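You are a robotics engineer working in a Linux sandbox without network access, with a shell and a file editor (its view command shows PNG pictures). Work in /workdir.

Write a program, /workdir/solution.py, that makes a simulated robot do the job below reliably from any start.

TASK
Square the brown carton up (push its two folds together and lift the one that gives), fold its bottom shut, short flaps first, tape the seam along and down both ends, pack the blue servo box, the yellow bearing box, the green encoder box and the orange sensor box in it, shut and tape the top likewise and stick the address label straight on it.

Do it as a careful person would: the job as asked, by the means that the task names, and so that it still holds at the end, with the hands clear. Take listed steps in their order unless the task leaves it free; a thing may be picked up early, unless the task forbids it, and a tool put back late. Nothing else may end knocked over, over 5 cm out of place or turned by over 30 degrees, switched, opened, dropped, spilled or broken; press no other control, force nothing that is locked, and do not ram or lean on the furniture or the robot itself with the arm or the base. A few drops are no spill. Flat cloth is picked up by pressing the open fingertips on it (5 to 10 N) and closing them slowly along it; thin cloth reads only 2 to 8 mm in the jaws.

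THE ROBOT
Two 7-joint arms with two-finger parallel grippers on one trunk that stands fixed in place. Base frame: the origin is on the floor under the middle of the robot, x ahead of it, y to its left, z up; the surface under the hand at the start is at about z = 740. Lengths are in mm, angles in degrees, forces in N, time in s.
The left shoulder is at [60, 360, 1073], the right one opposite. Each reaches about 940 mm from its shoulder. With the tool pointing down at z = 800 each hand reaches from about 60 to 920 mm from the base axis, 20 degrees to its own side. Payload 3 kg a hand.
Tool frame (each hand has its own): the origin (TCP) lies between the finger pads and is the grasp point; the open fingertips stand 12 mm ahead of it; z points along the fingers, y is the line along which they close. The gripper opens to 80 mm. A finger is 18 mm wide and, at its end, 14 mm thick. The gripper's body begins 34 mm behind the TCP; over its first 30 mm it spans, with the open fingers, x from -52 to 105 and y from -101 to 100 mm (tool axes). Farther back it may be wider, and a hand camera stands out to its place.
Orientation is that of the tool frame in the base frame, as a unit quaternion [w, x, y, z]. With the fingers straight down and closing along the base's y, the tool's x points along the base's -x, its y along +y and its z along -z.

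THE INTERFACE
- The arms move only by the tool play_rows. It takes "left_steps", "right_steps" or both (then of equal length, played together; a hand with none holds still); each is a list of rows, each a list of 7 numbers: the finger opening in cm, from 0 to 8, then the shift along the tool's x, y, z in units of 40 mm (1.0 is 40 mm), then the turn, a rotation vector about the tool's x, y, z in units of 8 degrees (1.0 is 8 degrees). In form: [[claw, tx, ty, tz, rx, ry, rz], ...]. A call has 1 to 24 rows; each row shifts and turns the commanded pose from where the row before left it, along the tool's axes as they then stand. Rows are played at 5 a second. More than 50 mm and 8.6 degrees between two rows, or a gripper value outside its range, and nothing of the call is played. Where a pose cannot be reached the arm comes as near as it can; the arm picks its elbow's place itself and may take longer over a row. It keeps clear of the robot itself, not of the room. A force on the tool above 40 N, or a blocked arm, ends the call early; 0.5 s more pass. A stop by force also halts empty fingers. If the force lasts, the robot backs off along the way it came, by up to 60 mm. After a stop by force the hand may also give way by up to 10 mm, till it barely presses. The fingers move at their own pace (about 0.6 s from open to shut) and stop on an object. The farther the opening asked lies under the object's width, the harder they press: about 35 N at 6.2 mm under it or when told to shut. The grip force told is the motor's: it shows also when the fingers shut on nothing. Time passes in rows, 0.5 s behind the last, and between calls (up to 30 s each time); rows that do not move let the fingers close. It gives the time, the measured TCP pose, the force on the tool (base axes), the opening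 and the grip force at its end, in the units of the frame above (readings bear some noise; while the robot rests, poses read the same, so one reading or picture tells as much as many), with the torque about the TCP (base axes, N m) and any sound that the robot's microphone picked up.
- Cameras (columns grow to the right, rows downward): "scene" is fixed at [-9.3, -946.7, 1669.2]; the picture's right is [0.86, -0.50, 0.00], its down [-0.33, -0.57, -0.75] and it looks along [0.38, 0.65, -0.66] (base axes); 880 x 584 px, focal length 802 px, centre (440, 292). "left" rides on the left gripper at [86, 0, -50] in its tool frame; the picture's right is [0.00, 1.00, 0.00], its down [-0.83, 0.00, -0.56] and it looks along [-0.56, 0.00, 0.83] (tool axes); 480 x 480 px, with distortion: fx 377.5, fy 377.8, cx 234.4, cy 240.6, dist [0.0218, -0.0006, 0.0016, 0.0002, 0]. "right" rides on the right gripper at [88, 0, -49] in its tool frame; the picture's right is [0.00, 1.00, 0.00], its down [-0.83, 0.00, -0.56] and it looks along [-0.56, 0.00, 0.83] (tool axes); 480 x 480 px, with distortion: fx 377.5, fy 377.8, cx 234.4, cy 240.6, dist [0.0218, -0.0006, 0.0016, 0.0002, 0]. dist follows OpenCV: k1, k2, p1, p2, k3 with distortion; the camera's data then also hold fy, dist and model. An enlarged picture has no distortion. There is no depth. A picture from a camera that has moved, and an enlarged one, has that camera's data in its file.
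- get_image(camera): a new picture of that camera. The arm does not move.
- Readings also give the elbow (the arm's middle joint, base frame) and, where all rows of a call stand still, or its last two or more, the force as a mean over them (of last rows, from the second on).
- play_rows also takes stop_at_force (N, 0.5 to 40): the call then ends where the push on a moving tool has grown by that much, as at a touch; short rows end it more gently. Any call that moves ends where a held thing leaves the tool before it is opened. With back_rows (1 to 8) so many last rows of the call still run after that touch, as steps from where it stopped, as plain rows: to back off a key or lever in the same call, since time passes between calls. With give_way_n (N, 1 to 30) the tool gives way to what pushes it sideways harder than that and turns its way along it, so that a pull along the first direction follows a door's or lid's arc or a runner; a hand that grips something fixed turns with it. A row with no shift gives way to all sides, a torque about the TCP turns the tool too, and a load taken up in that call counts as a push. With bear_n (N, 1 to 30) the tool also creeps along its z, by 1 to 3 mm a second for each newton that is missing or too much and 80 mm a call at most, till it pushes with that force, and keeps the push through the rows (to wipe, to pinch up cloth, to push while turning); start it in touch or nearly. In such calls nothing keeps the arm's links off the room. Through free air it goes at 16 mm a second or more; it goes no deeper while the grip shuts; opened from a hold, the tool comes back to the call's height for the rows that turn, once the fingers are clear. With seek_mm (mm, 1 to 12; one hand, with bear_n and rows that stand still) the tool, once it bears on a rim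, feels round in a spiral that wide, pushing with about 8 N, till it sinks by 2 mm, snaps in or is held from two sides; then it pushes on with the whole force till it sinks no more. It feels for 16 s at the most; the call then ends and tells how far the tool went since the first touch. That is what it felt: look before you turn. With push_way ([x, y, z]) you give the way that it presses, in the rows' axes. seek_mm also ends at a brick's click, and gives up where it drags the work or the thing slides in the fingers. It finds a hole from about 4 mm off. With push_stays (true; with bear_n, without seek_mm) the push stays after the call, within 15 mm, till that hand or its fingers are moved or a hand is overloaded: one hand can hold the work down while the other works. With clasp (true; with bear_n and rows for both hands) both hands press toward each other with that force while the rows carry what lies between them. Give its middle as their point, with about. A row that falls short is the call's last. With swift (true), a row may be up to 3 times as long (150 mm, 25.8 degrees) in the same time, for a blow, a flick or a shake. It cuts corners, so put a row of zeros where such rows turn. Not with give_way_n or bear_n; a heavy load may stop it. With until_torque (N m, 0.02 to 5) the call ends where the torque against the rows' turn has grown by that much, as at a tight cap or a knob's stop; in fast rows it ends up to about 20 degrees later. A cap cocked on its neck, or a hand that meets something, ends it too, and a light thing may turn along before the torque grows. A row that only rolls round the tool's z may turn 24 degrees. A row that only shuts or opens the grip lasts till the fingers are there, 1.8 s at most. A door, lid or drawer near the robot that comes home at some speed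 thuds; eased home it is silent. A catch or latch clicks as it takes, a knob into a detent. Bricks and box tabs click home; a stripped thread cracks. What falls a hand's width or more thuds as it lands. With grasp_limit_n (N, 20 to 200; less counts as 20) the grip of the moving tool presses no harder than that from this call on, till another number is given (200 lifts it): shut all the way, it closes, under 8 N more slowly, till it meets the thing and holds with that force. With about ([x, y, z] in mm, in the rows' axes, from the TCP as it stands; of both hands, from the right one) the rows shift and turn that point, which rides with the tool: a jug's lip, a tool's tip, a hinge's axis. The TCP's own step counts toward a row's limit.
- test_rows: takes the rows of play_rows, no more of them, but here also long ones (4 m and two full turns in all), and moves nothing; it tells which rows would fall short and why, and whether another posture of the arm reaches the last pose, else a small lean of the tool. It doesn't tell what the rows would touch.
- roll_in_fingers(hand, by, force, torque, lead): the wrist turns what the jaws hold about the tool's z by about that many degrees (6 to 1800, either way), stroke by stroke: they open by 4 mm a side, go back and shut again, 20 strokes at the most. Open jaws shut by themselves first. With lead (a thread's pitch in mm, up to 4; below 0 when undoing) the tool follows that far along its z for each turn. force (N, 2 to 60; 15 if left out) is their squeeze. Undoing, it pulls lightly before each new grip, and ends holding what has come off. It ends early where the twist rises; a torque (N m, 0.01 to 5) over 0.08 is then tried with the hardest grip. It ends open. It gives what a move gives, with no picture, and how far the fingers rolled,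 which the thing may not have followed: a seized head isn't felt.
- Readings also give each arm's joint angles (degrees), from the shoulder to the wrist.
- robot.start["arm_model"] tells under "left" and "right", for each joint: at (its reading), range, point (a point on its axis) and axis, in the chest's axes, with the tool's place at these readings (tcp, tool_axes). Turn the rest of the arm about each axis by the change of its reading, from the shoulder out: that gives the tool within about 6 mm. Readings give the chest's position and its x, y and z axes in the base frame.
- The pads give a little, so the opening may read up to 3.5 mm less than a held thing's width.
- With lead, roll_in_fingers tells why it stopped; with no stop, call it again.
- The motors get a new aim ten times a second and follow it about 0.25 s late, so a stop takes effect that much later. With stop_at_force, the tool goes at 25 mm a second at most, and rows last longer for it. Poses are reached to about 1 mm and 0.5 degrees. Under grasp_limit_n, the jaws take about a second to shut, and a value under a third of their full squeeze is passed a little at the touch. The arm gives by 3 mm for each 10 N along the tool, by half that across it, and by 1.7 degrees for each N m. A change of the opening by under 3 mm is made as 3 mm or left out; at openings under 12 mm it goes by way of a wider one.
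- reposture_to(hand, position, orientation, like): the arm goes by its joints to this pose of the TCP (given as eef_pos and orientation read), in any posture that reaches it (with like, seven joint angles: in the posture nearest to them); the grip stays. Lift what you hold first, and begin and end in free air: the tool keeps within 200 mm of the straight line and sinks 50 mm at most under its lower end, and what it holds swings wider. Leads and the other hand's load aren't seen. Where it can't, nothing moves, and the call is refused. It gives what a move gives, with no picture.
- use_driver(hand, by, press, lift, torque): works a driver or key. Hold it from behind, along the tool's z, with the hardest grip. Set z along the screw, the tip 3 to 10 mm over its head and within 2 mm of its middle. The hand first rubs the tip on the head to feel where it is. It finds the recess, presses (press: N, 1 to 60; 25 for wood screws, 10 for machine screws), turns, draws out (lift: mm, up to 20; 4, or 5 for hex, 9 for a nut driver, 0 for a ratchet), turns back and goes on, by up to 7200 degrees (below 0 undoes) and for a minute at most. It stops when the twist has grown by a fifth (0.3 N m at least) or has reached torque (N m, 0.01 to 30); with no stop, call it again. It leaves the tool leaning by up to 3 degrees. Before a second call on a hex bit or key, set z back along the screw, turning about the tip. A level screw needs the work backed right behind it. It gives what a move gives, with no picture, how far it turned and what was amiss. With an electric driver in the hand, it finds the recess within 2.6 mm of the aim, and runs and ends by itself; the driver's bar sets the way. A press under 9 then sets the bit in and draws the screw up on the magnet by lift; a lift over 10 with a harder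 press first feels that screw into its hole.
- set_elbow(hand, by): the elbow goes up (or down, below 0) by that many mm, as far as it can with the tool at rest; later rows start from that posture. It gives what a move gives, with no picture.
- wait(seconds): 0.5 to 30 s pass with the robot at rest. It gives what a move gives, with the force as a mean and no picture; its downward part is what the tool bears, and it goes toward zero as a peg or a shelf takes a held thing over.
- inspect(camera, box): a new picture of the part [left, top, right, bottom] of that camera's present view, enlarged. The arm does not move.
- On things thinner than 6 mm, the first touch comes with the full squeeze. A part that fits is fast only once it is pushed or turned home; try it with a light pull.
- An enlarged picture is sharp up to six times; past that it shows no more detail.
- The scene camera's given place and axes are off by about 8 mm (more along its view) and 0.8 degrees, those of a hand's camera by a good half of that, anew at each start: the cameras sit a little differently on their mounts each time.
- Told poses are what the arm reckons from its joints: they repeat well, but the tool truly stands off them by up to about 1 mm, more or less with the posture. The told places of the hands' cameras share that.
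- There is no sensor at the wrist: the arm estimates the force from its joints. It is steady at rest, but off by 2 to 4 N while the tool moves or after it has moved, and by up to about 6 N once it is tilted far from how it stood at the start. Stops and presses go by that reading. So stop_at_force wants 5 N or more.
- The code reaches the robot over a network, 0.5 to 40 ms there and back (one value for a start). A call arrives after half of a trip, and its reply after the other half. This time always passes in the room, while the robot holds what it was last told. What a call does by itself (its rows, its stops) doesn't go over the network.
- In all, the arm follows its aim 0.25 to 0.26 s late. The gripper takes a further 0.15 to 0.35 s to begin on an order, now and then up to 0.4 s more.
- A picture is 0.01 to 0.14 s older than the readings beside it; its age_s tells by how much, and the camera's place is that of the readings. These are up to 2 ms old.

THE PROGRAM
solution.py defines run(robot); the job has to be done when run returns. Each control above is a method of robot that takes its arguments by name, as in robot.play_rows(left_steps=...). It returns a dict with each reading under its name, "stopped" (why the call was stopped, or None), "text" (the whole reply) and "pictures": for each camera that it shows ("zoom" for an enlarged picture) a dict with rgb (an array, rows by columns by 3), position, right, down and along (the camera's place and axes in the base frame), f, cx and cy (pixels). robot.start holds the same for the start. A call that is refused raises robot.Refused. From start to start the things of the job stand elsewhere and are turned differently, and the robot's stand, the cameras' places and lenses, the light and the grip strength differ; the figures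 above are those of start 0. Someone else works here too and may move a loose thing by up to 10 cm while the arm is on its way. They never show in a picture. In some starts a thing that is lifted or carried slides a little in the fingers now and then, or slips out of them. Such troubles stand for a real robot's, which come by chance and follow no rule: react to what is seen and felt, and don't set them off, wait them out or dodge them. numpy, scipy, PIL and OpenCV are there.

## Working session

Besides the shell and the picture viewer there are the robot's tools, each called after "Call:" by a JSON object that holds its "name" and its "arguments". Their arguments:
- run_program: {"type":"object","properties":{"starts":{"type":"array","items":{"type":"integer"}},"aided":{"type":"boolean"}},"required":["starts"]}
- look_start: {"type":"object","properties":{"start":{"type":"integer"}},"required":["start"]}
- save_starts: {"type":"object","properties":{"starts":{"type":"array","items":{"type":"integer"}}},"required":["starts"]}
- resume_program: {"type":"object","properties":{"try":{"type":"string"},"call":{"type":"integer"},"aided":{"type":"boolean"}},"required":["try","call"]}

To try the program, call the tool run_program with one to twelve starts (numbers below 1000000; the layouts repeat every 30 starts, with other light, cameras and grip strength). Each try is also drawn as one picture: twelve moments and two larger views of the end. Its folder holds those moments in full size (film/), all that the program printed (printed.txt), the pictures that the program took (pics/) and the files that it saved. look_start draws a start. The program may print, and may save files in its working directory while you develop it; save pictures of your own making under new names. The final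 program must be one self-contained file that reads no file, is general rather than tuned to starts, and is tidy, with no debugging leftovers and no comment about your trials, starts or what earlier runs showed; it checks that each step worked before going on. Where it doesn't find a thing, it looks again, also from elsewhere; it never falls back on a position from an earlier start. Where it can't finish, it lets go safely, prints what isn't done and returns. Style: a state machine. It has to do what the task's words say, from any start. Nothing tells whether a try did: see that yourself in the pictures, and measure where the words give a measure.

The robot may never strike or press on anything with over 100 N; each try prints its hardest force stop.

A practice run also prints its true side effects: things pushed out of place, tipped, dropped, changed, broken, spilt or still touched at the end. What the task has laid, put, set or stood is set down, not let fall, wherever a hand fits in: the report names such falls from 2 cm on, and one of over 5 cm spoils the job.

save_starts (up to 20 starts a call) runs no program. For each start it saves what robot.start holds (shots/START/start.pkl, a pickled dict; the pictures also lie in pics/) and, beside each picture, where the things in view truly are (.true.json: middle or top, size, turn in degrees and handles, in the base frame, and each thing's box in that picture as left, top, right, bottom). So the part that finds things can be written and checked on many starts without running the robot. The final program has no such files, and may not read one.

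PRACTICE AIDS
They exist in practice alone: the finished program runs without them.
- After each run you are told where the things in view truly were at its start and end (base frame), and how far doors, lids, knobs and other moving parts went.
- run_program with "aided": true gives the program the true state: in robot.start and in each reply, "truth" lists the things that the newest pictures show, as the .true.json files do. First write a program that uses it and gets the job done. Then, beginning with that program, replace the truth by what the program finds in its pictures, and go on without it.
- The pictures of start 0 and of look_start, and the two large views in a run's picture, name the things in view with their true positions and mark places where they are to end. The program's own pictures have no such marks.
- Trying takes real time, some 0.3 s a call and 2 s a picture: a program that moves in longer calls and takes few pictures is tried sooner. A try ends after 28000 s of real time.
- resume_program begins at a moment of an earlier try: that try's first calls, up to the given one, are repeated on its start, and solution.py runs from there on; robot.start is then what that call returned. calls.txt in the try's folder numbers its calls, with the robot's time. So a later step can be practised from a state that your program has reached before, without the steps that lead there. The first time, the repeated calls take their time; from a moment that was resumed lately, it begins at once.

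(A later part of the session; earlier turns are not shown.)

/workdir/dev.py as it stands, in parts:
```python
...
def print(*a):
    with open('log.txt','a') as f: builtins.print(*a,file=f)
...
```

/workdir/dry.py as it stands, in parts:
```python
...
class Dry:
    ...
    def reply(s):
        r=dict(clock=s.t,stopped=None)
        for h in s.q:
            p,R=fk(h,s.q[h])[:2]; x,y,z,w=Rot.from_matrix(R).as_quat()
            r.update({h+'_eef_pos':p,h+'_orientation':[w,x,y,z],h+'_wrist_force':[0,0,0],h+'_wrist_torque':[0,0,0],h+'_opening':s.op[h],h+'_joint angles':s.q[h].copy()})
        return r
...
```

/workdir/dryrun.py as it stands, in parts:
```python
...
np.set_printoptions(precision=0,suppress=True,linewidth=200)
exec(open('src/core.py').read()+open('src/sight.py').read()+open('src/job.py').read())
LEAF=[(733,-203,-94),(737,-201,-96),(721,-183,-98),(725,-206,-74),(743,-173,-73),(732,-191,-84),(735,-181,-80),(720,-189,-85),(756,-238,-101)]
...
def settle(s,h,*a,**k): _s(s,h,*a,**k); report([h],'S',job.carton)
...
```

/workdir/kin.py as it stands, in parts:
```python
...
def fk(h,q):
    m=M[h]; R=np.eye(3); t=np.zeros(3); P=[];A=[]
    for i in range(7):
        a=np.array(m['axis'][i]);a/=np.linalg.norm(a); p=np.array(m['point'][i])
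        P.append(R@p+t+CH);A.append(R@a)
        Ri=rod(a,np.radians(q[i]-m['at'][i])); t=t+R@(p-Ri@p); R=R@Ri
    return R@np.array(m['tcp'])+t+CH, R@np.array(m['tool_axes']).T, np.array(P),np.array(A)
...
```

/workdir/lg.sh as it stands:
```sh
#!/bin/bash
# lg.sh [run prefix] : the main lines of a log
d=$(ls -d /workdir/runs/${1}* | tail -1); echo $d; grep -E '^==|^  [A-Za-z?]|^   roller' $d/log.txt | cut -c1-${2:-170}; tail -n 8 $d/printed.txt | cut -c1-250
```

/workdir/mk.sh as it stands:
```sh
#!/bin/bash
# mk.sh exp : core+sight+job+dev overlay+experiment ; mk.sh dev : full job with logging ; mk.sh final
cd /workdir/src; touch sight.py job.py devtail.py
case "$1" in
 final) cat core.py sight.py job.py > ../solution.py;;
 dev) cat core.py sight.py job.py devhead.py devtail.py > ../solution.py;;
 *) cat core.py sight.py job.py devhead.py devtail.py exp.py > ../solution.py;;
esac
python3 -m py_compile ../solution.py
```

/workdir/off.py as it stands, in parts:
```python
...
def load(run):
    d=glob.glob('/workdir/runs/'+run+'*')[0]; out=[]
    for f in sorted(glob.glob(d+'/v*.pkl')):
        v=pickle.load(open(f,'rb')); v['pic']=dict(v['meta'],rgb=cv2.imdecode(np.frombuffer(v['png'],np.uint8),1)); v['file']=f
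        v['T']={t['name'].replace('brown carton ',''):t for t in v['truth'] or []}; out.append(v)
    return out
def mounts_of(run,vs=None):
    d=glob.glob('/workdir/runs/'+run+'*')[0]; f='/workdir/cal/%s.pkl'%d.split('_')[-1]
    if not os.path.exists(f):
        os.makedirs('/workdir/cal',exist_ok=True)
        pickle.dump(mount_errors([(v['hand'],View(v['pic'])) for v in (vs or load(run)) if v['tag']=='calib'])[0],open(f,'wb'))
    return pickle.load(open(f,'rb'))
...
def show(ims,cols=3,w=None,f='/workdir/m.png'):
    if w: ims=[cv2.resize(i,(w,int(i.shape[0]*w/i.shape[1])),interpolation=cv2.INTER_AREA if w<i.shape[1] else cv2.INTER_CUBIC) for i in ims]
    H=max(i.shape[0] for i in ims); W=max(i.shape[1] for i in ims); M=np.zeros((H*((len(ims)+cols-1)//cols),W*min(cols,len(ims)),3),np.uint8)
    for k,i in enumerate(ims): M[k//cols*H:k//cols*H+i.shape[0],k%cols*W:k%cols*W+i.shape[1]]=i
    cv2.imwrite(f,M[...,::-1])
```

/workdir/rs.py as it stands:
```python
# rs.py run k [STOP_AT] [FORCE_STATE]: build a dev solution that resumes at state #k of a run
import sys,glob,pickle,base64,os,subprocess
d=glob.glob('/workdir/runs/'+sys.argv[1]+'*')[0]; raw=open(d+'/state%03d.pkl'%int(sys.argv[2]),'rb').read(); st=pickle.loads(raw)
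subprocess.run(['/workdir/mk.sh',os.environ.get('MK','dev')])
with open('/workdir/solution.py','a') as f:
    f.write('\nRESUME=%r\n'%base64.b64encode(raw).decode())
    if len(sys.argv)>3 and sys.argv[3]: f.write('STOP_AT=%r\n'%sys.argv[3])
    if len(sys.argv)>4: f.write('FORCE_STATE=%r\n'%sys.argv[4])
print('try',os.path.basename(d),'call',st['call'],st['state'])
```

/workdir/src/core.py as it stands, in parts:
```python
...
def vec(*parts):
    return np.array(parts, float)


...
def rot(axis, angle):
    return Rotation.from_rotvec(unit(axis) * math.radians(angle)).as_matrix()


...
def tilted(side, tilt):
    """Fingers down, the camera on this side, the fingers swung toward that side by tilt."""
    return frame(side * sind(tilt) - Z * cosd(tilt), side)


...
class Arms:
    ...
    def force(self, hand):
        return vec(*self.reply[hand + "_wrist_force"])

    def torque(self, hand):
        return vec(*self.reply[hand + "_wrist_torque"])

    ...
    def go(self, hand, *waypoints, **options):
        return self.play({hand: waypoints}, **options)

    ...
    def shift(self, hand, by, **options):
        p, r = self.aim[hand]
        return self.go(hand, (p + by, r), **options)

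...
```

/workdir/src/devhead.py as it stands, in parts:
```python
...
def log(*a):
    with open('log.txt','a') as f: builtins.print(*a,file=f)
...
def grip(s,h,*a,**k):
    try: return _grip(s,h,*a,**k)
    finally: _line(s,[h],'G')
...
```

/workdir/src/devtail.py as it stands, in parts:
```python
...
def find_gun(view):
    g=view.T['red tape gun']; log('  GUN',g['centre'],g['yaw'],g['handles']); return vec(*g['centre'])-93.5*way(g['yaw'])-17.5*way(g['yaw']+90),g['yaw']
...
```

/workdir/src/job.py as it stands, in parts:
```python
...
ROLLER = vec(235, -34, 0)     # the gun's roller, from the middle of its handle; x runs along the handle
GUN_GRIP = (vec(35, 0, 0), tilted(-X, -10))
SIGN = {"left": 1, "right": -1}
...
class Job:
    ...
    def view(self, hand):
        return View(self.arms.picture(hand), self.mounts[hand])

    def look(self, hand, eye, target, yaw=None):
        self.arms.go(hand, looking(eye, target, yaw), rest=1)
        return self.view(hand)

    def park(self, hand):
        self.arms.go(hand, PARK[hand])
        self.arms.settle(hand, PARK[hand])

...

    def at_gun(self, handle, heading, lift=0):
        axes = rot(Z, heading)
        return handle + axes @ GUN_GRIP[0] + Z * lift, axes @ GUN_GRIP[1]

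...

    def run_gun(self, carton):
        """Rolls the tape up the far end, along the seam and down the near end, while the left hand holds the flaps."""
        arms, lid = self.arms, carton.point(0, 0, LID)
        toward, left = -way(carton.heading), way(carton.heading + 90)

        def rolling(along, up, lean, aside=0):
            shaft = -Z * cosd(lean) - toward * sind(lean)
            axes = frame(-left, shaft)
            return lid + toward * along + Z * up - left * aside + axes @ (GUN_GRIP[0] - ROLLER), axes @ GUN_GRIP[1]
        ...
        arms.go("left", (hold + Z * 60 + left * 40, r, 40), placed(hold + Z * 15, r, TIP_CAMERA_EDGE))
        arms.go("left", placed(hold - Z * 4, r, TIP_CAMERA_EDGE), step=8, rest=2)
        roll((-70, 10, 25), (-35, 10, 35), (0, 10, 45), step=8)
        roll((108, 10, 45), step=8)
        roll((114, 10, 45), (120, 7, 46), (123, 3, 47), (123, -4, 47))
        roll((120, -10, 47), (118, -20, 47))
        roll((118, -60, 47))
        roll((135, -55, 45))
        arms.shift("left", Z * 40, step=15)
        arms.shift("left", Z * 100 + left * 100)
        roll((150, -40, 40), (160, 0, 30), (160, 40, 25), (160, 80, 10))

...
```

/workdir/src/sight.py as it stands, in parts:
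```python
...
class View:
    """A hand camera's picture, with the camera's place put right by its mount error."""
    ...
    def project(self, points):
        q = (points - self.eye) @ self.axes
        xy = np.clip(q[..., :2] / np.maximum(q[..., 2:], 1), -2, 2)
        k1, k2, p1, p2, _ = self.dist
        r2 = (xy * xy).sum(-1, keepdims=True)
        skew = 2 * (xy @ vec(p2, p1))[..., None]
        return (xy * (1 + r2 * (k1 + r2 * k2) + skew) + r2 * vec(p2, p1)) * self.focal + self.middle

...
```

```bash
cd /workdir && python3 - <<'E'
p='src/job.py'; s=open(p).read()
s=s.replace('''        arms.shift("left", Z * 40, step=15)
        arms.shift("left", Z * 100 + left * 100)
''','''        arms.shift("left", Z * 25, step=15)
        arms.go("left", (hold + Z * 150 + left * 60, tilted(left, 5)))
''')
open(p,'w').write(s)
E
python3 dryrun.py tape | cut -c1-150 | grep -E 'run_gun:75'; python3 rs.py 052_start1 14
```

```text
  run_gun:751 l [ 419. -126.  960.] q [47, 11, 8, 136, 13, 1, -16] 
  run_gun:752 l [ 387.  -74. 1074.] q [53, 2, 0, 115, 0, 68, -5] 
  run_gun:751 l [ 419. -126.  881.] q [44, 23, 2, 132, -40, -9, 29] 
  run_gun:752 l [387. -74. 996.] q [6, 10, 49, 121, -9, 58, 2] 
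try 052_start1 call 90 tape
```

Call:
{"name": "resume_program", "arguments": {"try": "052_start1", "call": 90, "aided": true}}

```text
start 1: the program ran to its end; ended at 339 s after 84 calls; force stops 0; side effects: sp gun is still touched; picture: runs/053_start1/film.png
truly, at the start (base frame, mm): blue servo box middle [455.0, 186.0, 769.0], turned -109.0 degrees; brown carton inside top [394.0, -100.0, 823.0], turned -112.0 degrees; yellow bearing box middle [424.0, 96.0, 763.0], turned -109.0 degrees; green encoder box middle [374.0, 214.0, 766.0], turned -109.0 degrees; orange sensor box middle [343.0, 124.0, 767.0], turned -109.0 degrees; address label middle [578.0, 95.0, 815.0], turned -78.0 degrees; carton leaflet middle [759.0, -204.0, 873.0], turned -88.0 degrees; brown carton back top flap middle [461.0, -299.0, 751.0], turned to 0.0 degrees (shut 90.0, open 0.0); label feeder middle [623.0, 104.0, 777.0], turned -78.0 degrees; brown carton right top flap middle [447.0, -326.0, 745.0], turned to -0.0 degrees (shut 90.0, open 0.0); brown carton front top flap middle [520.0, -151.0, 742.0], turned to 0.0 degrees (shut 90.0, open 0.0); brown carton left top flap middle [528.0, -121.0, 748.0], turned to 0.0 degrees (shut 90.0, open 0.0); brown carton back wall middle [377.0, -265.0, 751.0], turned to 178.0 degrees (shut 90.0, open 0.0); brown carton right wall middle [365.0, -294.0, 745.0], turned to 2.0 degrees (shut 90.0, open 0.0); brown carton left wall middle [447.0, -89.0, 748.0], turned to 2.0 degrees (shut 90.0, open 0.0); red tape gun middle [425.0, -512.0, 769.0], turned 3.0 degrees
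truly, at the end (base frame, mm): brown carton middle [554.0, -122.0, 891.0], turned 121.0 degrees; brown carton inside top [480.0, -167.0, 923.0], turned 121.0 degrees; yellow bearing box middle [424.0, 96.0, 763.0], turned -109.0 degrees; green encoder box middle [374.0, 214.0, 766.0], turned -109.0 degrees; orange sensor box middle [343.0, 124.0, 767.0], turned -109.0 degrees; address label middle [578.0, 95.0, 815.0], turned -78.0 degrees; red tape gun middle [343.0, -128.0, 1068.0], turned -2.0 degrees; brown carton back bottom flap middle [414.0, -202.0, 957.0], turned to 20.0 degrees (shut 90.0, open 0.0); brown carton right bottom flap middle [440.0, -105.0, 925.0], turned to 90.6 degrees (shut 90.0, open 0.0); brown carton right wall middle [426.0, -66.0, 879.0], turned to 88.2 degrees (shut 90.0, open 0.0); brown carton front bottom flap middle [517.0, -144.0, 961.0], turned to 53.3 degrees (shut 90.0, open 0.0); brown carton back wall middle [414.0, -202.0, 867.0], turned to 91.8 degrees (shut 90.0, open 0.0); brown carton left bottom flap middle [516.0, -226.0, 926.0], turned to 88.7 degrees (shut 90.0, open 0.0); brown carton right top flap middle [437.0, -59.0, 793.0], turned to -0.1 degrees (shut 90.0, open 0.0); brown carton back top flap middle [432.0, -191.0, 778.0], turned to 10.8 degrees (shut 90.0, open 0.0); brown carton left wall middle [542.0, -257.0, 879.0], turned to 88.2 degrees (shut 90.0, open 0.0)
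truly, parts that move: brown carton back top flap turns from 90 (shut) to 0 (open) degrees: 0 at the start, -0.2 to 10.8 on the way, 10.8 at the end; brown carton right top flap turns from 90 (shut) to 0 (open) degrees: -0 at the start, -0.1 to -0 on the way, -0.1 at the end; brown carton front top flap turns from 90 (shut) to 0 (open) degrees: 0 at the start, -4.1 to 0.6 on the way, -0.9 at the end; brown carton left top flap turns from 90 (shut) to 0 (open) degrees: 0 at the start, 0 to 0 on the way, -0 at the end; brown carton back wall turns from 90 (shut) to 0 (open) degrees: 178 at the start, 45 to 178 on the way, 91.8 at the end; brown carton right wall turns from 90 (shut) to 0 (open) degrees: 2 at the start, 2 to 135 on the way, 88.2 at the end; brown carton left wall turns from 90 (shut) to 0 (open) degrees: 2 at the start, 2 to 135 on the way, 88.2 at the end; brown carton left bottom flap turns from 90 (shut) to 0 (open) degrees: 0 at the start, 0 to 140.5 on the way, 88.7 at the end
tape: right hand out of reach, approached as far as the arm can: row 11 (row 11: the arm would meet the robot's body; short by 8.0 mm and 0.0 degrees)
tape: it found no way there; nothing moved
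tape: it found no way there; nothing moved
tape: it found no way there; nothing moved
Not done: 'tape' (bottom of the carton) and all that follows it.
```

```bash
cd /workdir && d=runs/053_start1; sed -n '14,42p' $d/log.txt | cut -c1-150; python3 - <<'E'
import kin,numpy as np
for q in ([-42,-26,10,160,40,123,-23],[-43,-9,15,162,39,106,-32]):
    p,R,P,A=kin.fk('right',np.array(q,float)); print(p.round(),P.round())
E
```

```text
214.8 run_gun:732 Sl [ 343 -176 1086] e [-0.2 -0.3  0.4] F [-0.3  0.1 -1.1] op 70.0 q [73, 10, -10, 103, -6, 68, 98]
216.0 run_gun:733 l [ 374 -228 1001] e [-0.2 -0.   0.5] F [-0.9  0.6 -1.5] op 56.0 q [71, 25, -9, 95, -5, 61, 97]
218.3 run_gun:734 l [ 374 -228  932] e [ 0.1 -0.8  4.5] F [0.3 0.9 8.9] op 55.1 q [71, 29, -8, 98, -5, 53, 98]
220.0 run_gun:735 r [ 569 -108 1147] e [ 0.1  0.6 -0.3] F [ 4.2  3.1 -5.1] op 21.9 q [-32, 22, 43, 104, 58, 96, 49]
221.8 roll:725 r [ 564 -111 1079] e [ 0.5  0.2 -0.6] F [ 2.5  1.6 -5.7] op 21.9 q [-30, 26, 41, 107, 56, 92, 43]
   roller -132.1 -48.6 F s -3.0 z -5.7 T 0.17 op 21.9 FL [0.2 1.  8.6] bbf=90.1 bw=90.2 fbf=90.3 lbf=90 rbf=90 rw=89.8
223.1 roll:725 r [ 553 -118 1079] e [ 1.3  0.5 -0.2] F [ 4.7  3.7 -7.1] op 22.0 q [-32, 24, 41, 110, 57, 92, 41]
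   roller -122.1 -48.1 F s -5.9 z -7.1 T 0.56 op 22.0 FL [-0.5  0.2  8.5] bbf=90.1 bw=90.2 fbf=90.3 lbf=90 rbf=90 rw=89.8
225.5 roll:725 r [ 553 -118 1122] e [-0.1 -0.2 -0.6] F [ 2.3  2.7 -4.7] op 22.0 q [-32, 20, 42, 109, 58, 96, 45]
   roller -118.2 -5.6 F s -3.4 z -4.7 T 0.24 op 22.0 FL [0.8 1.  8.4] bbf=90 bw=90.1 fbf=90.3 lbf=90 rbf=90 rw=89.9
229.0 roll:725 r [ 494 -154 1131] e [ 0.1  0.1 -0.6] F [ 3.7  4.1 -6.2] op 21.9 q [-39, 6, 41, 122, 64, 103, 26]
   roller -94.2 9.2 F s -5.3 z -6.2 T 0.06 op 21.9 FL [0.4 1.  8.5] bbf=90.1 bw=90.1 fbf=90.3 lbf=90 rbf=90 rw=89.9
230.2 run_gun:741 l [ 374 -228  962] e [-0.1  0.1  0. ] F [-1.2 -0.1 -2.1] op 56.2 q [71, 27, -8, 97, -5, 56, 98]
233.5 run_gun:743 l [ 420 -127  954] e [0.1 2.3 0.9] F [-2.4  5.8  0.9] op 40.3 q [48, 12, 7, 136, 14, 0, -17]
235.1 run_gun:744 l [ 420 -127  935] e [0.  0.7 3.1] F [-2.9  2.6  6. ] op 40.4 q [46, 14, 9, 135, 15, -2, -19]
240.2 roll:725 r [ 352 -241 1099] e [ 0.2  0.6 -0.3] F [ 5.6  3.3 -3.4] op 22.0 q [-47, -17, 32, 147, 60, 118, -12]
   roller -0.4 9.7 F s -6.5 z -3.4 T 0.29 op 22.0 FL [-1.4  1.8  4.4] bbf=35.6 bw=90.5 fbf=90.3 ftf=-2.9 lbf=90 rbf=90 rw=89.5
243.7 roll:725 r [ 260 -297 1099] e [-1.2  0.7 -0.4] F [ 2.1  4.8 -6.4] op 22.0 q [-52, -28, 22, 157, 45, 128, -21]
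   roller 110.1 8.7 F s -4.3 z -6.4 T -0.12 op 22.0 FL [-2.6  1.   5.9] bbf=1.3 bw=90.7 fbf=90.3 ftf=-1.3 lbf=90 rbf=90 rw=89.3
245.9 roll:725 r [ 243 -308 1081] e [-1.4  0.7 -0.5] F [ 4.   1.4 -4.4] op 21.9 q [-52, -28, 20, 160, 41, 126, -26]
   roller 124.3 -4.9 F s -4.1 z -4.4 T -0.18 op 21.9 FL [-2.6  2.2  5.6] bbf=19.4 bw=90.8 fbf=90.3 ftf=-0.8 lbf=90 rbf=90 rw=89.2
247.4 roll:725 r [ 247 -305 1065] e [-1.2  0.5 -0.6] F [ 2.   4.6 -5.6] op 22.0 q [-52, -25, 20, 160, 41, 123, -27]
   roller 119.3 -21.0 F s -4.1 z -5.6 T 0.05 op 22.0 FL [-2.6  2.2  5.7] bbf=19.4 bw=90.8 fbf=90.3 ftf=-0.7 lbf=90 rbf=90 rw=89.2
249.6 roll:725 r [ 247 -305 1025] e [-1.8  0.8 -0.1] F [ 3.   2.2 -4.4] op 22.0 q [-51, -18, 22, 162, 40, 115, -30]
   roller 119.7 -60.5 F s -3.7 z -4.4 T 0.04 op 22.0 FL [-1.7  1.3  5. ] bbf=19.4 bw=90.8 fbf=90.3 ftf=-0.7 lbf=90 rbf=90 rw=89.2
250.9 roll:725 r [ 237 -311 1034] e [-1.7  0.3 -0.4] F [ 2.   1.5 -4.9] op 22.0 q [-52, -20, 20, 162, 38, 118, -29]
   roller 136.9 -55.8 F s -2.5 z -4.9 T -0.02 op 22.0 FL [-2.5  2.1  5.7] bbf=19.4 bw=90.8 fbf=90.3 ftf=-0.7 lbf=90 rbf=90 rw=89.2
251.8 run_gun:751 l [ 420 -127  960] e [-0.5 -0.1 -0. ] F [-0.4  0.3 -2.9] op 40.1 q [47, 12, 8, 135, 14, 1, -18]
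253.5 run_gun:752 l [ 388  -75 1074] e [-0.8  0.6 -0.7] F [-1.   0.3 -1.1] op 40.3 q [52, 2, 1, 115, -1, 68, -5]
[ 242. -307. 1079.] [[  60. -360. 1073.]
 [  60. -360. 1073.]
 [ -43. -267. 1357.]
 [  21. -306. 1393.]
 [ 291. -500. 1184.]
 [ 291. -500. 1184.]
 [ 283. -397. 1091.]]
[ 246. -304.  984.] [[  60. -360. 1073.]
 [  60. -360. 1073.]
 [  24. -326. 1385.]
 [  96. -364. 1398.]
 [ 307. -492. 1092.]
 [ 307. -492. 1092.]
 [ 287. -394.  995.]]
```

```bash
cd /workdir && d=runs/053_start1; sed -n '43,50p' $d/log.txt | cut -c1-170; python3 - <<'E'
from off import *
vs=load('053'); print([(v['file'][-8:],v['hand']) for v in vs])
E
ls $d/film
```

```text
262.1 roll:725 r [ 315 -264 1207] e [-1.5  0.7 -0.2] F [ 3.   2.4 -5.8] op 21.9 q [-56, -32, 30, 140, 56, 140, 27]
   roller 160.6 79.8 F s -3.8 z -5.8 T 0.01 op 21.9 FL [-1.2  0.3 -0.2] bbf=19.5 bw=91.1 fbf=53.2 lbf=88.1 lw=88.9 rbf=86.7 rw=88.9
266.9 put_gun:709 r [ 367 -533  799] e [ 0.6 -0.4  0.1] F [-0.9 -0.1 -1.2] op 22.0 q [-57, 13, 37, 162, 59, -4, -84]
268.4 put_gun:710 r [ 367 -533  770] e [-0.2  0.5  1.4] F [ 0.6 -1.5  5.1] op 22.0 q [-61, 22, 39, 160, 56, -11, -84]
269.6 put_gun:711 Gr [ 367 -533  770] e [-1.3  1.  -1.1] F [-1.   0.8 -0.7] op 60.0 q [-64, 24, 42, 160, 56, -13, -85]
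272.1 put_gun:712 r [ 367 -533 1020] e [-0.6  1.2 -0.4] F [-1.4  0.3 -1.5] op 60.0 q [-52, -39, 22, 162, 27, 49, -53]
== #15 tape bottom t=272 heard: 
273.5 see_carton:421 Sl [ 405   16 1196] e [-0.6 -0.  -0.1] F [-1.4  0.5 -1.3] op 40.3 q [60, -22, -15, 126, 3, 62, -33]
[('v023.pkl', 'left'), ('v024.pkl', 'right'), ('v025.pkl', 'right'), ('v026.pkl', 'right'), ('v027.pkl', 'right'), ('v028.pkl', 'left'), ('v029.pkl', 'right'), ('v030.pkl', 'right'), ('v031.pkl', 'right'), ('v032.pkl', 'right')]
00_0s.png
01_17s.png
02_43s.png
03_64s.png
04_81s.png
05_102s.png
06_131s.png
07_159s.png
08_193s.png
09_229s.png
10_289s.png
11_339s.png
```

```bash
cd /workdir && python3 - <<'E'
from off import *
m=mounts_of('052_start1')
vs=load('053'); ims=[]
G=(vec(35,0,0),tilted(-X,-10))
for v in vs[2:5]:
    V=View(v['pic'],m[v['hand']]); im=V.rgb.copy(); p,R=v['pose']
    for g in ((235,-34,25),(235,-34,-25),(130,26,26)):
        uv=V.project(p+R@G[1].T@(vec(*g)-G[0])); print(uv)
    t=v['T'].get('red tape gun'); print(p,t and (t['centre'],t['yaw'],t['tilt'],t['handles']))
    ims.append(im)
ims.append(cv2.resize(cv2.imread(glob.glob('runs/053*/film/09*')[0])[...,::-1],(720,480)))
show(ims,2)
E
```

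```text
[168.4 612.5]
[178.2 500.4]
[303.  600.1]
[ 432.5 -530.1 1051.1] ([425.0, -512.0, 769.0], 3.0, 0, [[333.0, -534.0, 769.0]])
[167.6 613. ]
[177.4 500.8]
[301.8 600.6]
[ 367.3 -532.7 1068.5] ([416.0, -513.0, 1037.0], 3.0, 31, [[337.0, -534.0, 1086.0]])
[167.3 608.3]
[177.3 497.6]
[299.7 594.7]
[ 554.2 -117.5 1078.7] ([561.0, -78.0, 1033.0], 104.0, 120, [[558.0, -136.0, 1108.0]])
```

View /workdir/m.png

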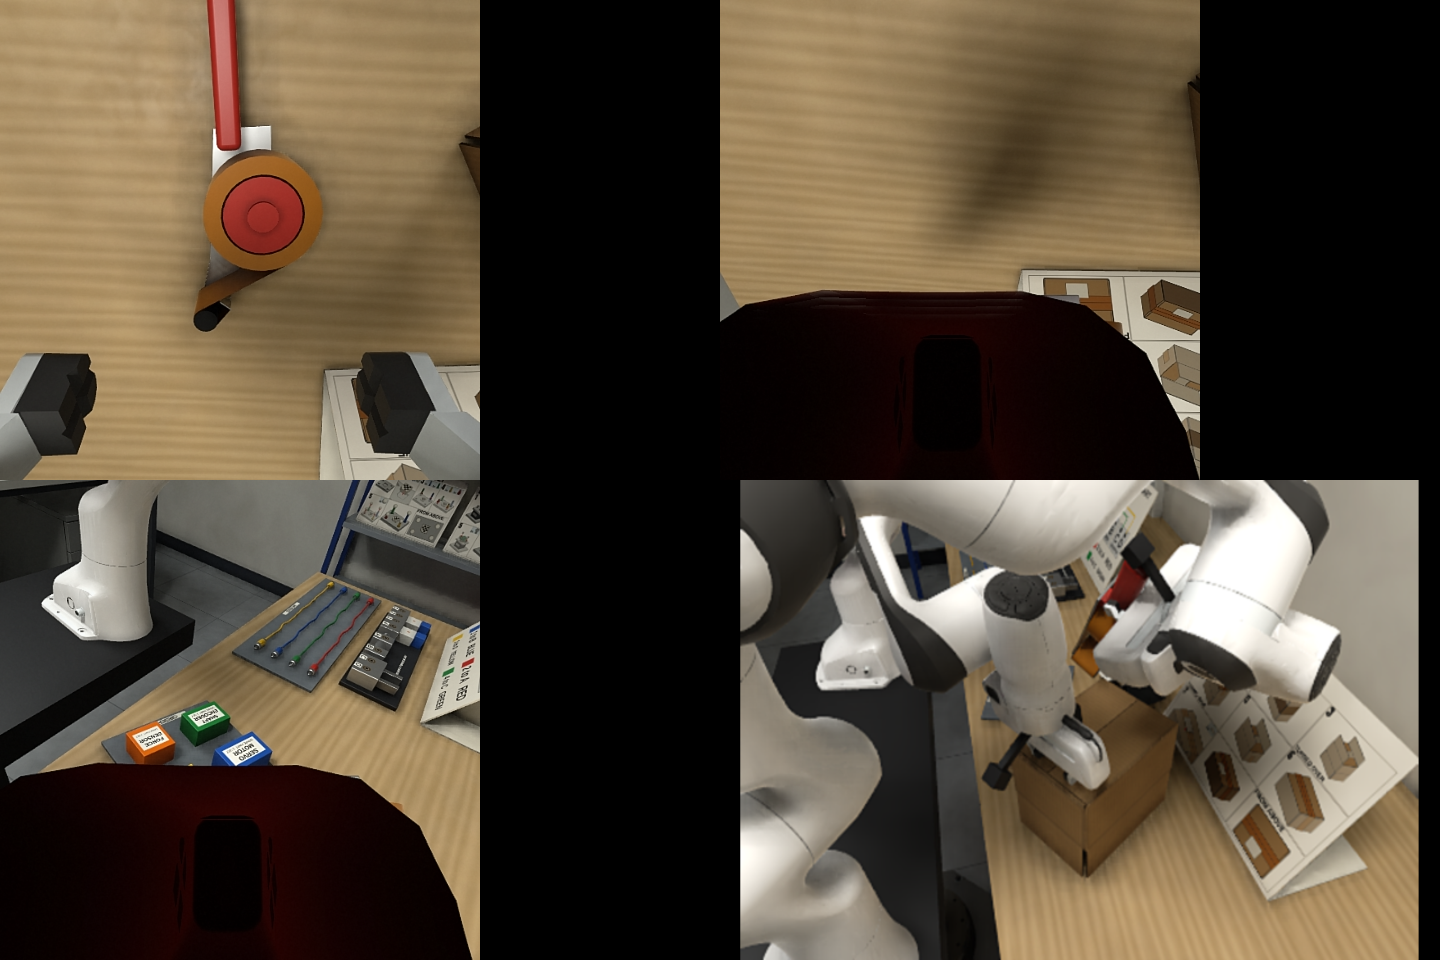

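```bash
cd /workdir && python3 - <<'E'
from off import *
for r in ('052_start1','052_start2','052_start3'):
  for v in load(r)[22:27]:
    t=v['T'].get('red tape gun')
    if t and v['hand']=='right': print(r,v['file'][-8:],v['pose'][0],v['opening'],t['centre'],t['yaw'],t['tilt'],t['handles'])
E
cat > src/exp.py <<'E'
def experiment(job):
    global GUN_GRIP
    a=job.arms; job.park('left')
    for gx,pitch,dz in ((58,10,0),(48,10,0),(40,0,0),(40,10,-4)):
        GUN_GRIP=(vec(gx,0,dz),tilted(-X,-pitch))
        gun=find_gun(job.look("right", vec(360, -530, 1120), vec(430, -530, 770), 0))
        a.settle("right", job.at_gun(*gun, 220), [-45, 0, 35, 150, 60, 40, -70])
        a.go("right", (*job.at_gun(*gun, 45), 42))
        a.go("right", job.at_gun(*gun), step=15); T0=a.torque('right'); F0=a.force('right')
        a.grip("right", 0); log('  grip force',a.reply['right_gripper_force'])
        for up,step in ((20,8),(100,30)):
            a.shift("right", Z * up, step=step,rest=2)
            v=job.view("right"); t=v.T.get('red tape gun'); log('  RES',gx,pitch,dz,up,'F',a.force('right')-F0,'T',(a.torque('right')-T0)*100,t and (t['tilt'],t['centre'],t['handles']))
        p,r=job.at_gun(*gun)
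        a.go('right',(p+Z*40,r)); a.go('right',(p+Z*.5,r),step=8,rest=1); a.grip('right',42); a.shift('right',Z*200)
E
MK=exp python3 rs.py 052_start1 14
```

```text
052_start1 v023.pkl [ 432.5 -530.5 1051. ] 70.2 [425.0, -512.0, 769.0] 3.0 0 [[333.0, -534.0, 769.0]]
052_start1 v024.pkl [ 367.8 -532.7 1067.8] 21.9 [415.0, -513.0, 1036.0] 3.0 32 [[337.0, -534.0, 1085.0]]
052_start1 v025.pkl [ 554.1 -117.7 1079. ] 22.0 [560.0, -77.0, 1034.0] 104.0 121 [[558.0, -136.0, 1109.0]]
052_start1 v027.pkl [ 499.6 -375.2 1196. ] 21.9 [471.0, -329.0, 1169.0] 103.0 26 [[507.0, -407.0, 1210.0]]
052_start2 v023.pkl [ 432.9 -529.8 1051.2] 69.9 [435.0, -548.0, 769.0] -13.0 0 [[340.0, -543.0, 769.0]]
052_start2 v024.pkl [ 373.5 -551.3 1067.9] 22.0 [425.0, -545.0, 1036.0] -13.0 32 [[344.0, -544.0, 1086.0]]
052_start2 v025.pkl [ 553.3 -115.6 1078.7] 22.0 [559.0, -75.0, 1033.0] 105.0 120 [[557.0, -133.0, 1108.0]]
052_start2 v027.pkl [ 499.5 -374.  1196.1] 22.0 [471.0, -328.0, 1168.0] 103.0 27 [[507.0, -405.0, 1210.0]]
052_start3 v023.pkl [ 431.8 -530.2 1050.9] 70.2 [455.0, -527.0, 769.0] 9.0 0 [[365.0, -560.0, 769.0]]
052_start3 v024.pkl [ 400.  -553.4 1067.9] 21.9 [456.0, -527.0, 1063.0] 9.0 5 [[366.0, -559.0, 1071.0]]
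052_start3 v025.pkl [ 554.1 -116.4 1078.7] 21.9 [576.0, -98.0, 1023.0] 53.0 94 [[550.0, -123.0, 1111.0]]
052_start3 v027.pkl [ 500.6 -374.9 1195.6] 21.9 [470.0, -322.0, 1194.0] 104.0 1 [[508.0, -408.0, 1196.0]]
try 052_start1 call 90 tape
```

Call:
{"name": "resume_program", "arguments": {"try": "052_start1", "call": 90, "aided": true}}

```text
start 1: the program ran to its end; ended at 269 s after 58 calls; force stops 0; side effects: none; picture: runs/054_start1/film.png
truly, at the start (base frame, mm): blue servo box middle [455.0, 186.0, 769.0], turned -109.0 degrees; brown carton inside top [394.0, -100.0, 823.0], turned -112.0 degrees; yellow bearing box middle [424.0, 96.0, 763.0], turned -109.0 degrees; green encoder box middle [374.0, 214.0, 766.0], turned -109.0 degrees; orange sensor box middle [343.0, 124.0, 767.0], turned -109.0 degrees; address label middle [578.0, 95.0, 815.0], turned -78.0 degrees; carton leaflet middle [759.0, -204.0, 873.0], turned -88.0 degrees; brown carton back top flap middle [461.0, -299.0, 751.0], turned to 0.0 degrees (shut 90.0, open 0.0); label feeder middle [623.0, 104.0, 777.0], turned -78.0 degrees; brown carton right top flap middle [447.0, -326.0, 745.0], turned to -0.0 degrees (shut 90.0, open 0.0); brown carton front top flap middle [520.0, -151.0, 742.0], turned to 0.0 degrees (shut 90.0, open 0.0); brown carton left top flap middle [528.0, -121.0, 748.0], turned to 0.0 degrees (shut 90.0, open 0.0); brown carton back wall middle [377.0, -265.0, 751.0], turned to 178.0 degrees (shut 90.0, open 0.0); brown carton right wall middle [365.0, -294.0, 745.0], turned to 2.0 degrees (shut 90.0, open 0.0); brown carton left wall middle [447.0, -89.0, 748.0], turned to 2.0 degrees (shut 90.0, open 0.0); red tape gun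 middle [425.0, -512.0, 769.0], turned 3.0 degrees
truly, at the end (base frame, mm): brown carton middle [410.0, -109.0, 871.0], turned -148.0 degrees; blue servo box middle [455.0, 186.0, 769.0], turned -109.0 degrees; orange sensor box middle [343.0, 124.0, 767.0], turned -109.0 degrees; address label middle [578.0, 95.0, 815.0], turned -78.0 degrees; red tape gun middle [431.0, -514.0, 769.0], turned 3.0 degrees; brown carton right bottom flap middle [392.0, -217.0, 920.0], turned to 87.4 degrees (shut 90.0, open 0.0); brown carton back wall middle [495.0, -249.0, 871.0], turned to 90.3 degrees (shut 90.0, open 0.0); brown carton back bottom flap middle [479.0, -222.0, 947.0], turned to 51.5 degrees (shut 90.0, open 0.0); brown carton back top flap middle [495.0, -249.0, 780.0], turned to 0.5 degrees (shut 90.0, open 0.0); green hose plug middle [406.0, 492.0, 756.0], turned 0.0 degrees; red hose plug middle [447.0, 492.0, 756.0], turned 0.0 degrees; brown carton front bottom flap middle [427.0, -136.0, 948.0], turned to 51.2 degrees (shut 90.0, open 0.0); brown carton left bottom flap middle [513.0, -142.0, 920.0], turned to 87.4 degrees (shut 90.0, open 0.0)
truly, parts that move: brown carton back top flap turns from 90 (shut) to 0 (open) degrees: 0 at the start, 0 to 0.5 on the way, 0.5 at the end; brown carton right top flap turns from 90 (shut) to 0 (open) degrees: -0 at the start, -0 to -0 on the way, -0 at the end; brown carton front top flap turns from 90 (shut) to 0 (open) degrees: 0 at the start, 0 to 0.4 on the way, 0.4 at the end; brown carton left top flap turns from 90 (shut) to 0 (open) degrees: 0 at the start, 0 to 0 on the way, -0 at the end; brown carton back wall turns from 90 (shut) to 0 (open) degrees: 178 at the start, 90.3 to 178 on the way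, 90.3 at the end; brown carton right wall turns from 90 (shut) to 0 (open) degrees: 2 at the start, 2 to 89.7 on the way, 89.7 at the end; brown carton left wall turns from 90 (shut) to 0 (open) degrees: 2 at the start, 2 to 89.7 on the way, 89.7 at the end; brown carton back bottom flap turns from 90 (shut) to 0 (open) degrees: 51.5 at the start, 51.5 to 51.5 on the way, 51.5 at the end
```

```bash
cd /workdir && ./lg.sh 054 200
```

```text
/workdir/runs/054_start1
  GUN [425.0, -512.0, 769.0] 3.0 [[333.0, -534.0, 769.0]]
  grip force 23.9
  RES 58 10 0 20 F [ 1.2  1.  -3.9] T [ -9.  20. -14.] (0, [426.0, -512.0, 789.0], [[333.0, -534.0, 789.0]])
  RES 58 10 0 100 F [-0.4 -0.3 -5.1] T [ -2.  12. -18.] (1, [426.0, -512.0, 889.0], [[334.0, -534.0, 890.0]])
  GUN [426.0, -512.0, 769.0] 3.0 [[334.0, -534.0, 769.0]]
  grip force 23.6
  RES 48 10 0 20 F [-0.8 -1.6 -4.5] T [  2. -20.  -8.] (6, [426.0, -512.0, 784.0], [[334.0, -534.0, 794.0]])
  RES 48 10 0 100 F [-1.9 -0.5 -5.9] T [  4.  -5. -13.] (8, [426.0, -512.0, 882.0], [[334.0, -534.0, 896.0]])
  GUN [428.0, -512.0, 769.0] 3.0 [[336.0, -534.0, 769.0]]
  grip force 23.5
  RES 40 0 0 20 F [ 1.4 -0.5 -4.8] T [ 14.  28. -23.] (6, [428.0, -512.0, 784.0], [[336.0, -534.0, 794.0]])
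  RES 40 0 0 100 F [ 0.7  1.7 -5.1] T [-36.  15.  -5.] (25, [422.0, -512.0, 866.0], [[339.0, -535.0, 906.0]])
  GUN [430.0, -513.0, 769.0] 3.0 [[337.0, -535.0, 769.0]]
  grip force 24.0
  RES 40 10 -4 20 F [ 1.2  1.1 -5. ] T [-32.  46.  12.] (6, [429.0, -514.0, 784.0], [[337.0, -536.0, 793.0]])
  RES 40 10 -4 100 F [-0.1  1.2 -5.2] T [-26.  18.  10.] (11, [428.0, -513.0, 878.0], [[338.0, -535.0, 896.0]])
```

```bash
cd /workdir
python3 - <<'E'
p='src/job.py'; s=open(p).read()
s=s.replace("GUN_GRIP = (vec(35, 0, 0), tilted(-X, -10))","GUN_NOSE = vec(246, -34, -26)\nGUN_GRIP = (vec(58, 0, 0), tilted(-X, -10))")
a=s.index("    def at_gun("); b=s.index("    def run_gun(")
s=s[:a]+'''    def at_gun(self, handle, heading, pitch=0, lift=0):
        """The hand's pose on the gun, which lies at handle and is tipped up on its nose by pitch."""
        axes = rot(Z, heading)
        nose, axes = handle + axes @ GUN_NOSE + Z * lift, axes @ rot(Y, pitch)
        return nose + axes @ (GUN_GRIP[0] - GUN_NOSE), axes @ GUN_GRIP[1]

    def take_gun(self):
        """Tips the gun up on its nose before lifting it: held flat, it would droop in the jaws."""
        gun = find_gun(self.look("right", vec(360, -530, 1120), vec(430, -530, 770), 0))
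        self.gun_home = self.gun_home or gun
        self.arms.settle("right", self.at_gun(*gun, 0, 220), [-45, 0, 35, 150, 60, 40, -70])
        self.arms.go("right", (*self.at_gun(*gun, 0, 45), 42))
        self.arms.go("right", self.at_gun(*gun), step=15)
        self.arms.grip("right", 0)
        self.arms.go("right", *[self.at_gun(*gun, pitch) for pitch in range(5, 61, 5)], step=20)
        self.view("right")
        self.arms.go("right", self.at_gun(*gun, 60, 200), step=20)
        self.view("right")

    def put_gun(self):
        gun = self.gun_home
        self.arms.go("right", self.at_gun(*gun, 60, 220), self.at_gun(*gun, 60, 20), step=30)
        self.arms.go("right", self.at_gun(*gun, 60, 1), step=8)
        self.arms.go("right", *[self.at_gun(*gun, pitch, 1) for pitch in (*range(55, 0, -5), 2, 0)], step=20, rest=1)
        self.arms.grip("right", 42)
        self.arms.shift("right", Z * 250)

'''+s[b:]
open(p,'w').write(s)
E
python3 dryrun.py tape | cut -c1-150 | grep -v '^==' | head -38
```

```text
  look:409 r [ 433. -530. 1051.] q [-10, -15, -12, 136, -8, 72, -17] 
  take_gun:704 Sr [ 403. -530.  989.] q [-61, -31, 36, 159, 34, 43, -58] 
  take_gun:705 r [ 403. -530.  814.] q [-60, 10, 33, 163, 11, 0, -44] 
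  take_gun:706 r [ 403. -530.  769.] q [-48, 20, 20, 161, 9, -8, -44] gun=3
  take_gun:708 r [ 519. -520.  919.] q [-7, 30, -7, 101, -11, 97, -16] gun=3
  take_gun:710 r [ 519. -520. 1119.] q [-6, 19, -8, 87, -14, 121, -21] 
  run_gun:736 r [ 642. -213. 1214.] q [-1, 29, -7, 77, 71, 123, 54] 
  run_gun:737 Sr [ 642. -213. 1214.] q [-33, 33, 38, 79, 53, 110, 60] 
  run_gun:739 Sl [ 342. -176. 1086.] q [71, 10, -7, 104, -7, 68, 99] 
  run_gun:740 l [ 374. -227. 1001.] q [69, 25, -6, 95, -6, 61, 98] 
  run_gun:741 l [ 374. -227.  932.] q [69, 29, -6, 99, -6, 53, 99] 
  run_gun:742 r [ 571. -103. 1124.] q [-29, 24, 40, 104, 58, 95, 47] 
  roll:732 r [ 566. -107. 1056.] q [-27, 28, 38, 107, 55, 91, 41] arms=54
  roll:732 r [ 555. -113. 1056.] q [-28, 26, 38, 109, 56, 92, 40] arms=52
  roll:732 r [ 555. -113. 1099.] q [-28, 22, 38, 108, 58, 95, 43] arms=53
  roll:732 r [ 500. -148. 1110.] q [-34, 9, 37, 121, 62, 100, 25] arms=38
  run_gun:748 l [ 374. -227.  962.] q [69, 27, -6, 97, -6, 57, 99] arms=37
  run_gun:750 l [ 419. -126.  954.] q [47, 12, 8, 136, 13, 0, -16] arms=45
  run_gun:751 l [ 419. -126.  935.] q [46, 15, 10, 136, 14, -2, -17] 
  roll:732 r [ 366. -232. 1083.] q [-38, -11, 25, 146, 59, 113, -12] 
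  roll:732 r [ 275. -289. 1083.] q [-41, -23, 15, 157, 46, 121, -19] 
  roll:732 r [ 258. -299. 1066.] q [-41, -22, 13, 159, 42, 120, -24] 
  roll:732 r [ 262. -297. 1050.] q [-40, -19, 13, 159, 43, 117, -25] 
  roll:732 r [ 262. -297. 1010.] q [-40, -12, 13, 160, 42, 110, -29] 
  roll:732 r [ 252. -303. 1018.] q [-40, -15, 12, 161, 40, 112, -27] 
  run_gun:758 l [ 419. -126.  960.] q [47, 11, 8, 136, 13, 1, -16] 
  run_gun:759 l [ 387.  -74. 1074.] q [53, 2, 0, 115, 0, 68, -5] 
  roll:732 r [ 319. -261. 1184.] q [-37, -26, 16, 143, 54, 130, 30] 
  put_gun:715 r [ 519. -520.  939.] q [-30, 30, 19, 100, -20, 102, -8] 
  put_gun:716 r [ 519. -520.  920.] q [-29, 31, 19, 100, -20, 100, -8] 
  put_gun:717 r [ 403. -530.  770.] q [-46, 20, 12, 160, -16, -8, -24] gun=4
  put_gun:719 r [ 403. -530. 1020.] q [-164, 41, 134, 157, -31, 49, -9] lim=0 gun=4 DRIFT
  see_carton:422 Sl [ 405.   18. 1196.] q [35, -21, 6, 126, 12, 63, -40] 
  see_carton:422 Sr [ 499. -374. 1196.] q [15, -20, -19, 120, 8, 83, -108] lim=7
  look:409 r [ 433. -530. 1051.] q [-10, -15, -11, 136, -8, 72, -17] 
  take_gun:704 Sr [ 403. -530.  989.] q [-61, -31, 36, 159, 34, 43, -58] 
  take_gun:705 r [ 403. -530.  814.] q [-60, 10, 33, 163, 11, 0, -44] 
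  take_gun:706 r [ 403. -530.  769.] q [-48, 20, 20, 161, 9, -8, -44] gun=3
```

```bash
cd /workdir && python3 - <<'E'
p='src/job.py'; s=open(p).read()
s=s.replace('''        self.arms.shift("right", Z * 250)
''','''        self.arms.go("right", self.at_gun(*gun, 10, 10), self.at_gun(*gun, 30, 180))
''')
open(p,'w').write(s)
E
cat > dry_extra.py <<'E'
import os
if os.environ.get('GUN'):
    g=[float(x) for x in os.environ['GUN'].split(',')]; find_gun=lambda v:(vec(g[0],g[1],769),g[2])
E
for g in 333,-534,3 340,-543,-13 365,-560,9 375,-590,21 340,-500,-13; do echo $g; GUN=$g python3 dryrun.py tape | cut -c1-150 | grep -E 'put_gun:71[79]|take_gun:70[68]' | head -4; done; python3 rs.py 052_start1 14
```

```text
333,-534,3
  take_gun:706 r [ 391. -531.  769.] q [-51, 20, 24, 162, 17, -9, -49] gun=3
  take_gun:708 r [ 507. -525.  919.] q [-2, 30, -14, 103, -8, 96, -17] gun=3
  put_gun:717 r [ 391. -531.  770.] q [-46, 19, 12, 162, -15, -9, -24] gun=4
  put_gun:719 r [ 429. -529. 1040.] q [-46, -13, 24, 134, -4, 75, -25] gun=4
340,-543,-13
  take_gun:706 r [ 397. -556.  769.] q [-40, 20, 4, 159, -17, -9, -6] gun=3
  take_gun:708 r [ 510. -582.  919.] q [-36, 35, 16, 93, -14, 103, -3] gun=3
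  put_gun:717 r [ 397. -556.  770.] q [-41, 20, 5, 160, -13, -9, -9] gun=4
  put_gun:719 r [ 434. -565. 1040.] q [-46, -8, 19, 129, -3, 77, -14] gun=4
365,-560,9
  take_gun:706 r [ 422. -551.  769.] q [-50, 22, 18, 156, 1, -4, -43] gun=-10
  take_gun:708 r [ 537. -533.  919.] q [-14, 33, 1, 96, -17, 99, -17] gun=-10
  put_gun:717 r [ 422. -551.  770.] q [-52, 22, 16, 155, -18, -4, -28] gun=-9
  put_gun:719 r [ 460. -545. 1040.] q [-47, -7, 26, 128, -7, 75, -28] gun=-9
375,-590,21
  take_gun:706 r [ 429. -569.  769.] q [-54, 23, 21, 152, 8, 1, -63] gun=-5
  take_gun:708 r [ 538. -527.  919.] q [-8, 30, -2, 101, -22, 94, -23] gun=-5
  put_gun:717 r [ 429. -569.  770.] q [-61, 24, 23, 152, -17, 1, -44] gun=-5
  put_gun:719 r [ 465. -556. 1040.] q [-49, -7, 28, 129, -11, 72, -38] gun=-5
340,-500,-13
  take_gun:706 r [ 397. -513.  769.] q [-28, 19, -1, 163, -16, -12, -1] lim=9 gun=3
  take_gun:708 r [ 510. -539.  919.] q [-33, 33, 16, 98, -11, 101, 0] gun=3
  put_gun:717 r [ 397. -513.  770.] q [-28, 19, -1, 163, -16, -12, -1] gun=4
  put_gun:719 r [ 434. -522. 1040.] q [-45, -11, 23, 132, 0, 77, -11] gun=4
try 052_start1 call 90 tape
```

Call:
{"name": "resume_program", "arguments": {"try": "052_start1", "call": 90, "aided": true}}

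```text
start 1: the program ran to its end; ended at 767 s after 291 calls; force stops 3, the hardest at 51 N; side effects: sp encoder was dropped, not set down; orange sensor box was let fall 3 cm into its place; picture: runs/055_start1/film.png
truly, at the start (base frame, mm): blue servo box middle [455.0, 186.0, 769.0], turned -109.0 degrees; brown carton inside top [394.0, -100.0, 823.0], turned -112.0 degrees; yellow bearing box middle [424.0, 96.0, 763.0], turned -109.0 degrees; green encoder box middle [374.0, 214.0, 766.0], turned -109.0 degrees; orange sensor box middle [343.0, 124.0, 767.0], turned -109.0 degrees; address label middle [578.0, 95.0, 815.0], turned -78.0 degrees; carton leaflet middle [759.0, -204.0, 873.0], turned -88.0 degrees; brown carton back top flap middle [461.0, -299.0, 751.0], turned to 0.0 degrees (shut 90.0, open 0.0); label feeder middle [623.0, 104.0, 777.0], turned -78.0 degrees; brown carton right top flap middle [447.0, -326.0, 745.0], turned to -0.0 degrees (shut 90.0, open 0.0); brown carton front top flap middle [520.0, -151.0, 742.0], turned to 0.0 degrees (shut 90.0, open 0.0); brown carton left top flap middle [528.0, -121.0, 748.0], turned to 0.0 degrees (shut 90.0, open 0.0); brown carton back wall middle [377.0, -265.0, 751.0], turned to 178.0 degrees (shut 90.0, open 0.0); brown carton right wall middle [365.0, -294.0, 745.0], turned to 2.0 degrees (shut 90.0, open 0.0); brown carton left wall middle [447.0, -89.0, 748.0], turned to 2.0 degrees (shut 90.0, open 0.0); red tape gun middle [425.0, -512.0, 769.0], turned 3.0 degrees
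truly, at the end (base frame, mm): brown carton middle [407.0, -107.0, 792.0], turned 32.0 degrees; green encoder box middle [456.0, 139.0, 766.0], turned -86.0 degrees; address label middle [479.0, -222.0, 845.0], turned -59.0 degrees; brown carton front top flap middle [428.0, -142.0, 843.0], turned to 90.2 degrees (shut 90.0, open 0.0); brown carton back top flap middle [472.0, -212.0, 843.0], turned to 90.2 degrees (shut 90.0, open 0.0); brown carton left top flap middle [389.0, -214.0, 839.0], turned to 89.9 degrees (shut 90.0, open 0.0); brown carton right top flap middle [511.0, -140.0, 839.0], turned to 89.9 degrees (shut 90.0, open 0.0); brown carton back wall middle [493.0, -247.0, 792.0], turned to 90.2 degrees (shut 90.0, open 0.0); brown carton left wall middle [355.0, -236.0, 792.0], turned to 89.8 degrees (shut 90.0, open 0.0); brown carton right wall middle [545.0, -119.0, 792.0], turned to 89.8 degrees (shut 90.0, open 0.0); blue hose plug middle [365.0, 492.0, 756.0], turned 0.0 degrees; yellow hose plug middle [324.0, 492.0, 756.0], turned 0.0 degrees; carton leaflet middle [759.0, -204.0, 873.0], turned -88.0 degrees; label feeder middle [623.0, 105.0, 777.0], turned -78.0 degrees
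truly, parts that move: brown carton back top flap turns from 90 (shut) to 0 (open) degrees: 0 at the start, -93.8 to 90.3 on the way, 90.2 at the end; brown carton right top flap turns from 90 (shut) to 0 (open) degrees: -0 at the start, -0.3 to 151.2 on the way, 89.9 at the end; brown carton front top flap turns from 90 (shut) to 0 (open) degrees: 0 at the start, -93.3 to 90.3 on the way, 90.2 at the end; brown carton left top flap turns from 90 (shut) to 0 (open) degrees: 0 at the start, 0 to 149.3 on the way, 89.9 at the end; brown carton back wall turns from 90 (shut) to 0 (open) degrees: 178 at the start, 90.2 to 178 on the way, 90.2 at the end; brown carton right wall turns from 90 (shut) to 0 (open) degrees: 2 at the start, 2 to 89.8 on the way, 89.8 at the end; brown carton left wall turns from 90 (shut) to 0 (open) degrees: 2 at the start, 2 to 89.8 on the way, 89.8 at the end; brown carton back bottom flap turns from 90 (shut) to 0 (open) degrees: 51.5 at the start, 51.5 to 90.3 on the way, 90 at the end
pack: stopped in row 18 (left hand): the force on the tool passed its limit at 47 N (the readings are from after the stop); the commanded pose is now the measured one
pack: stopped in row 18 (left hand): the force on the tool passed its limit at 51 N (the readings are from after the stop); the commanded pose is now the measured one
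pack: stopped in row 18 (left hand): the force on the tool passed its limit at 47 N (the readings are from after the stop); the commanded pose is now the measured one
```

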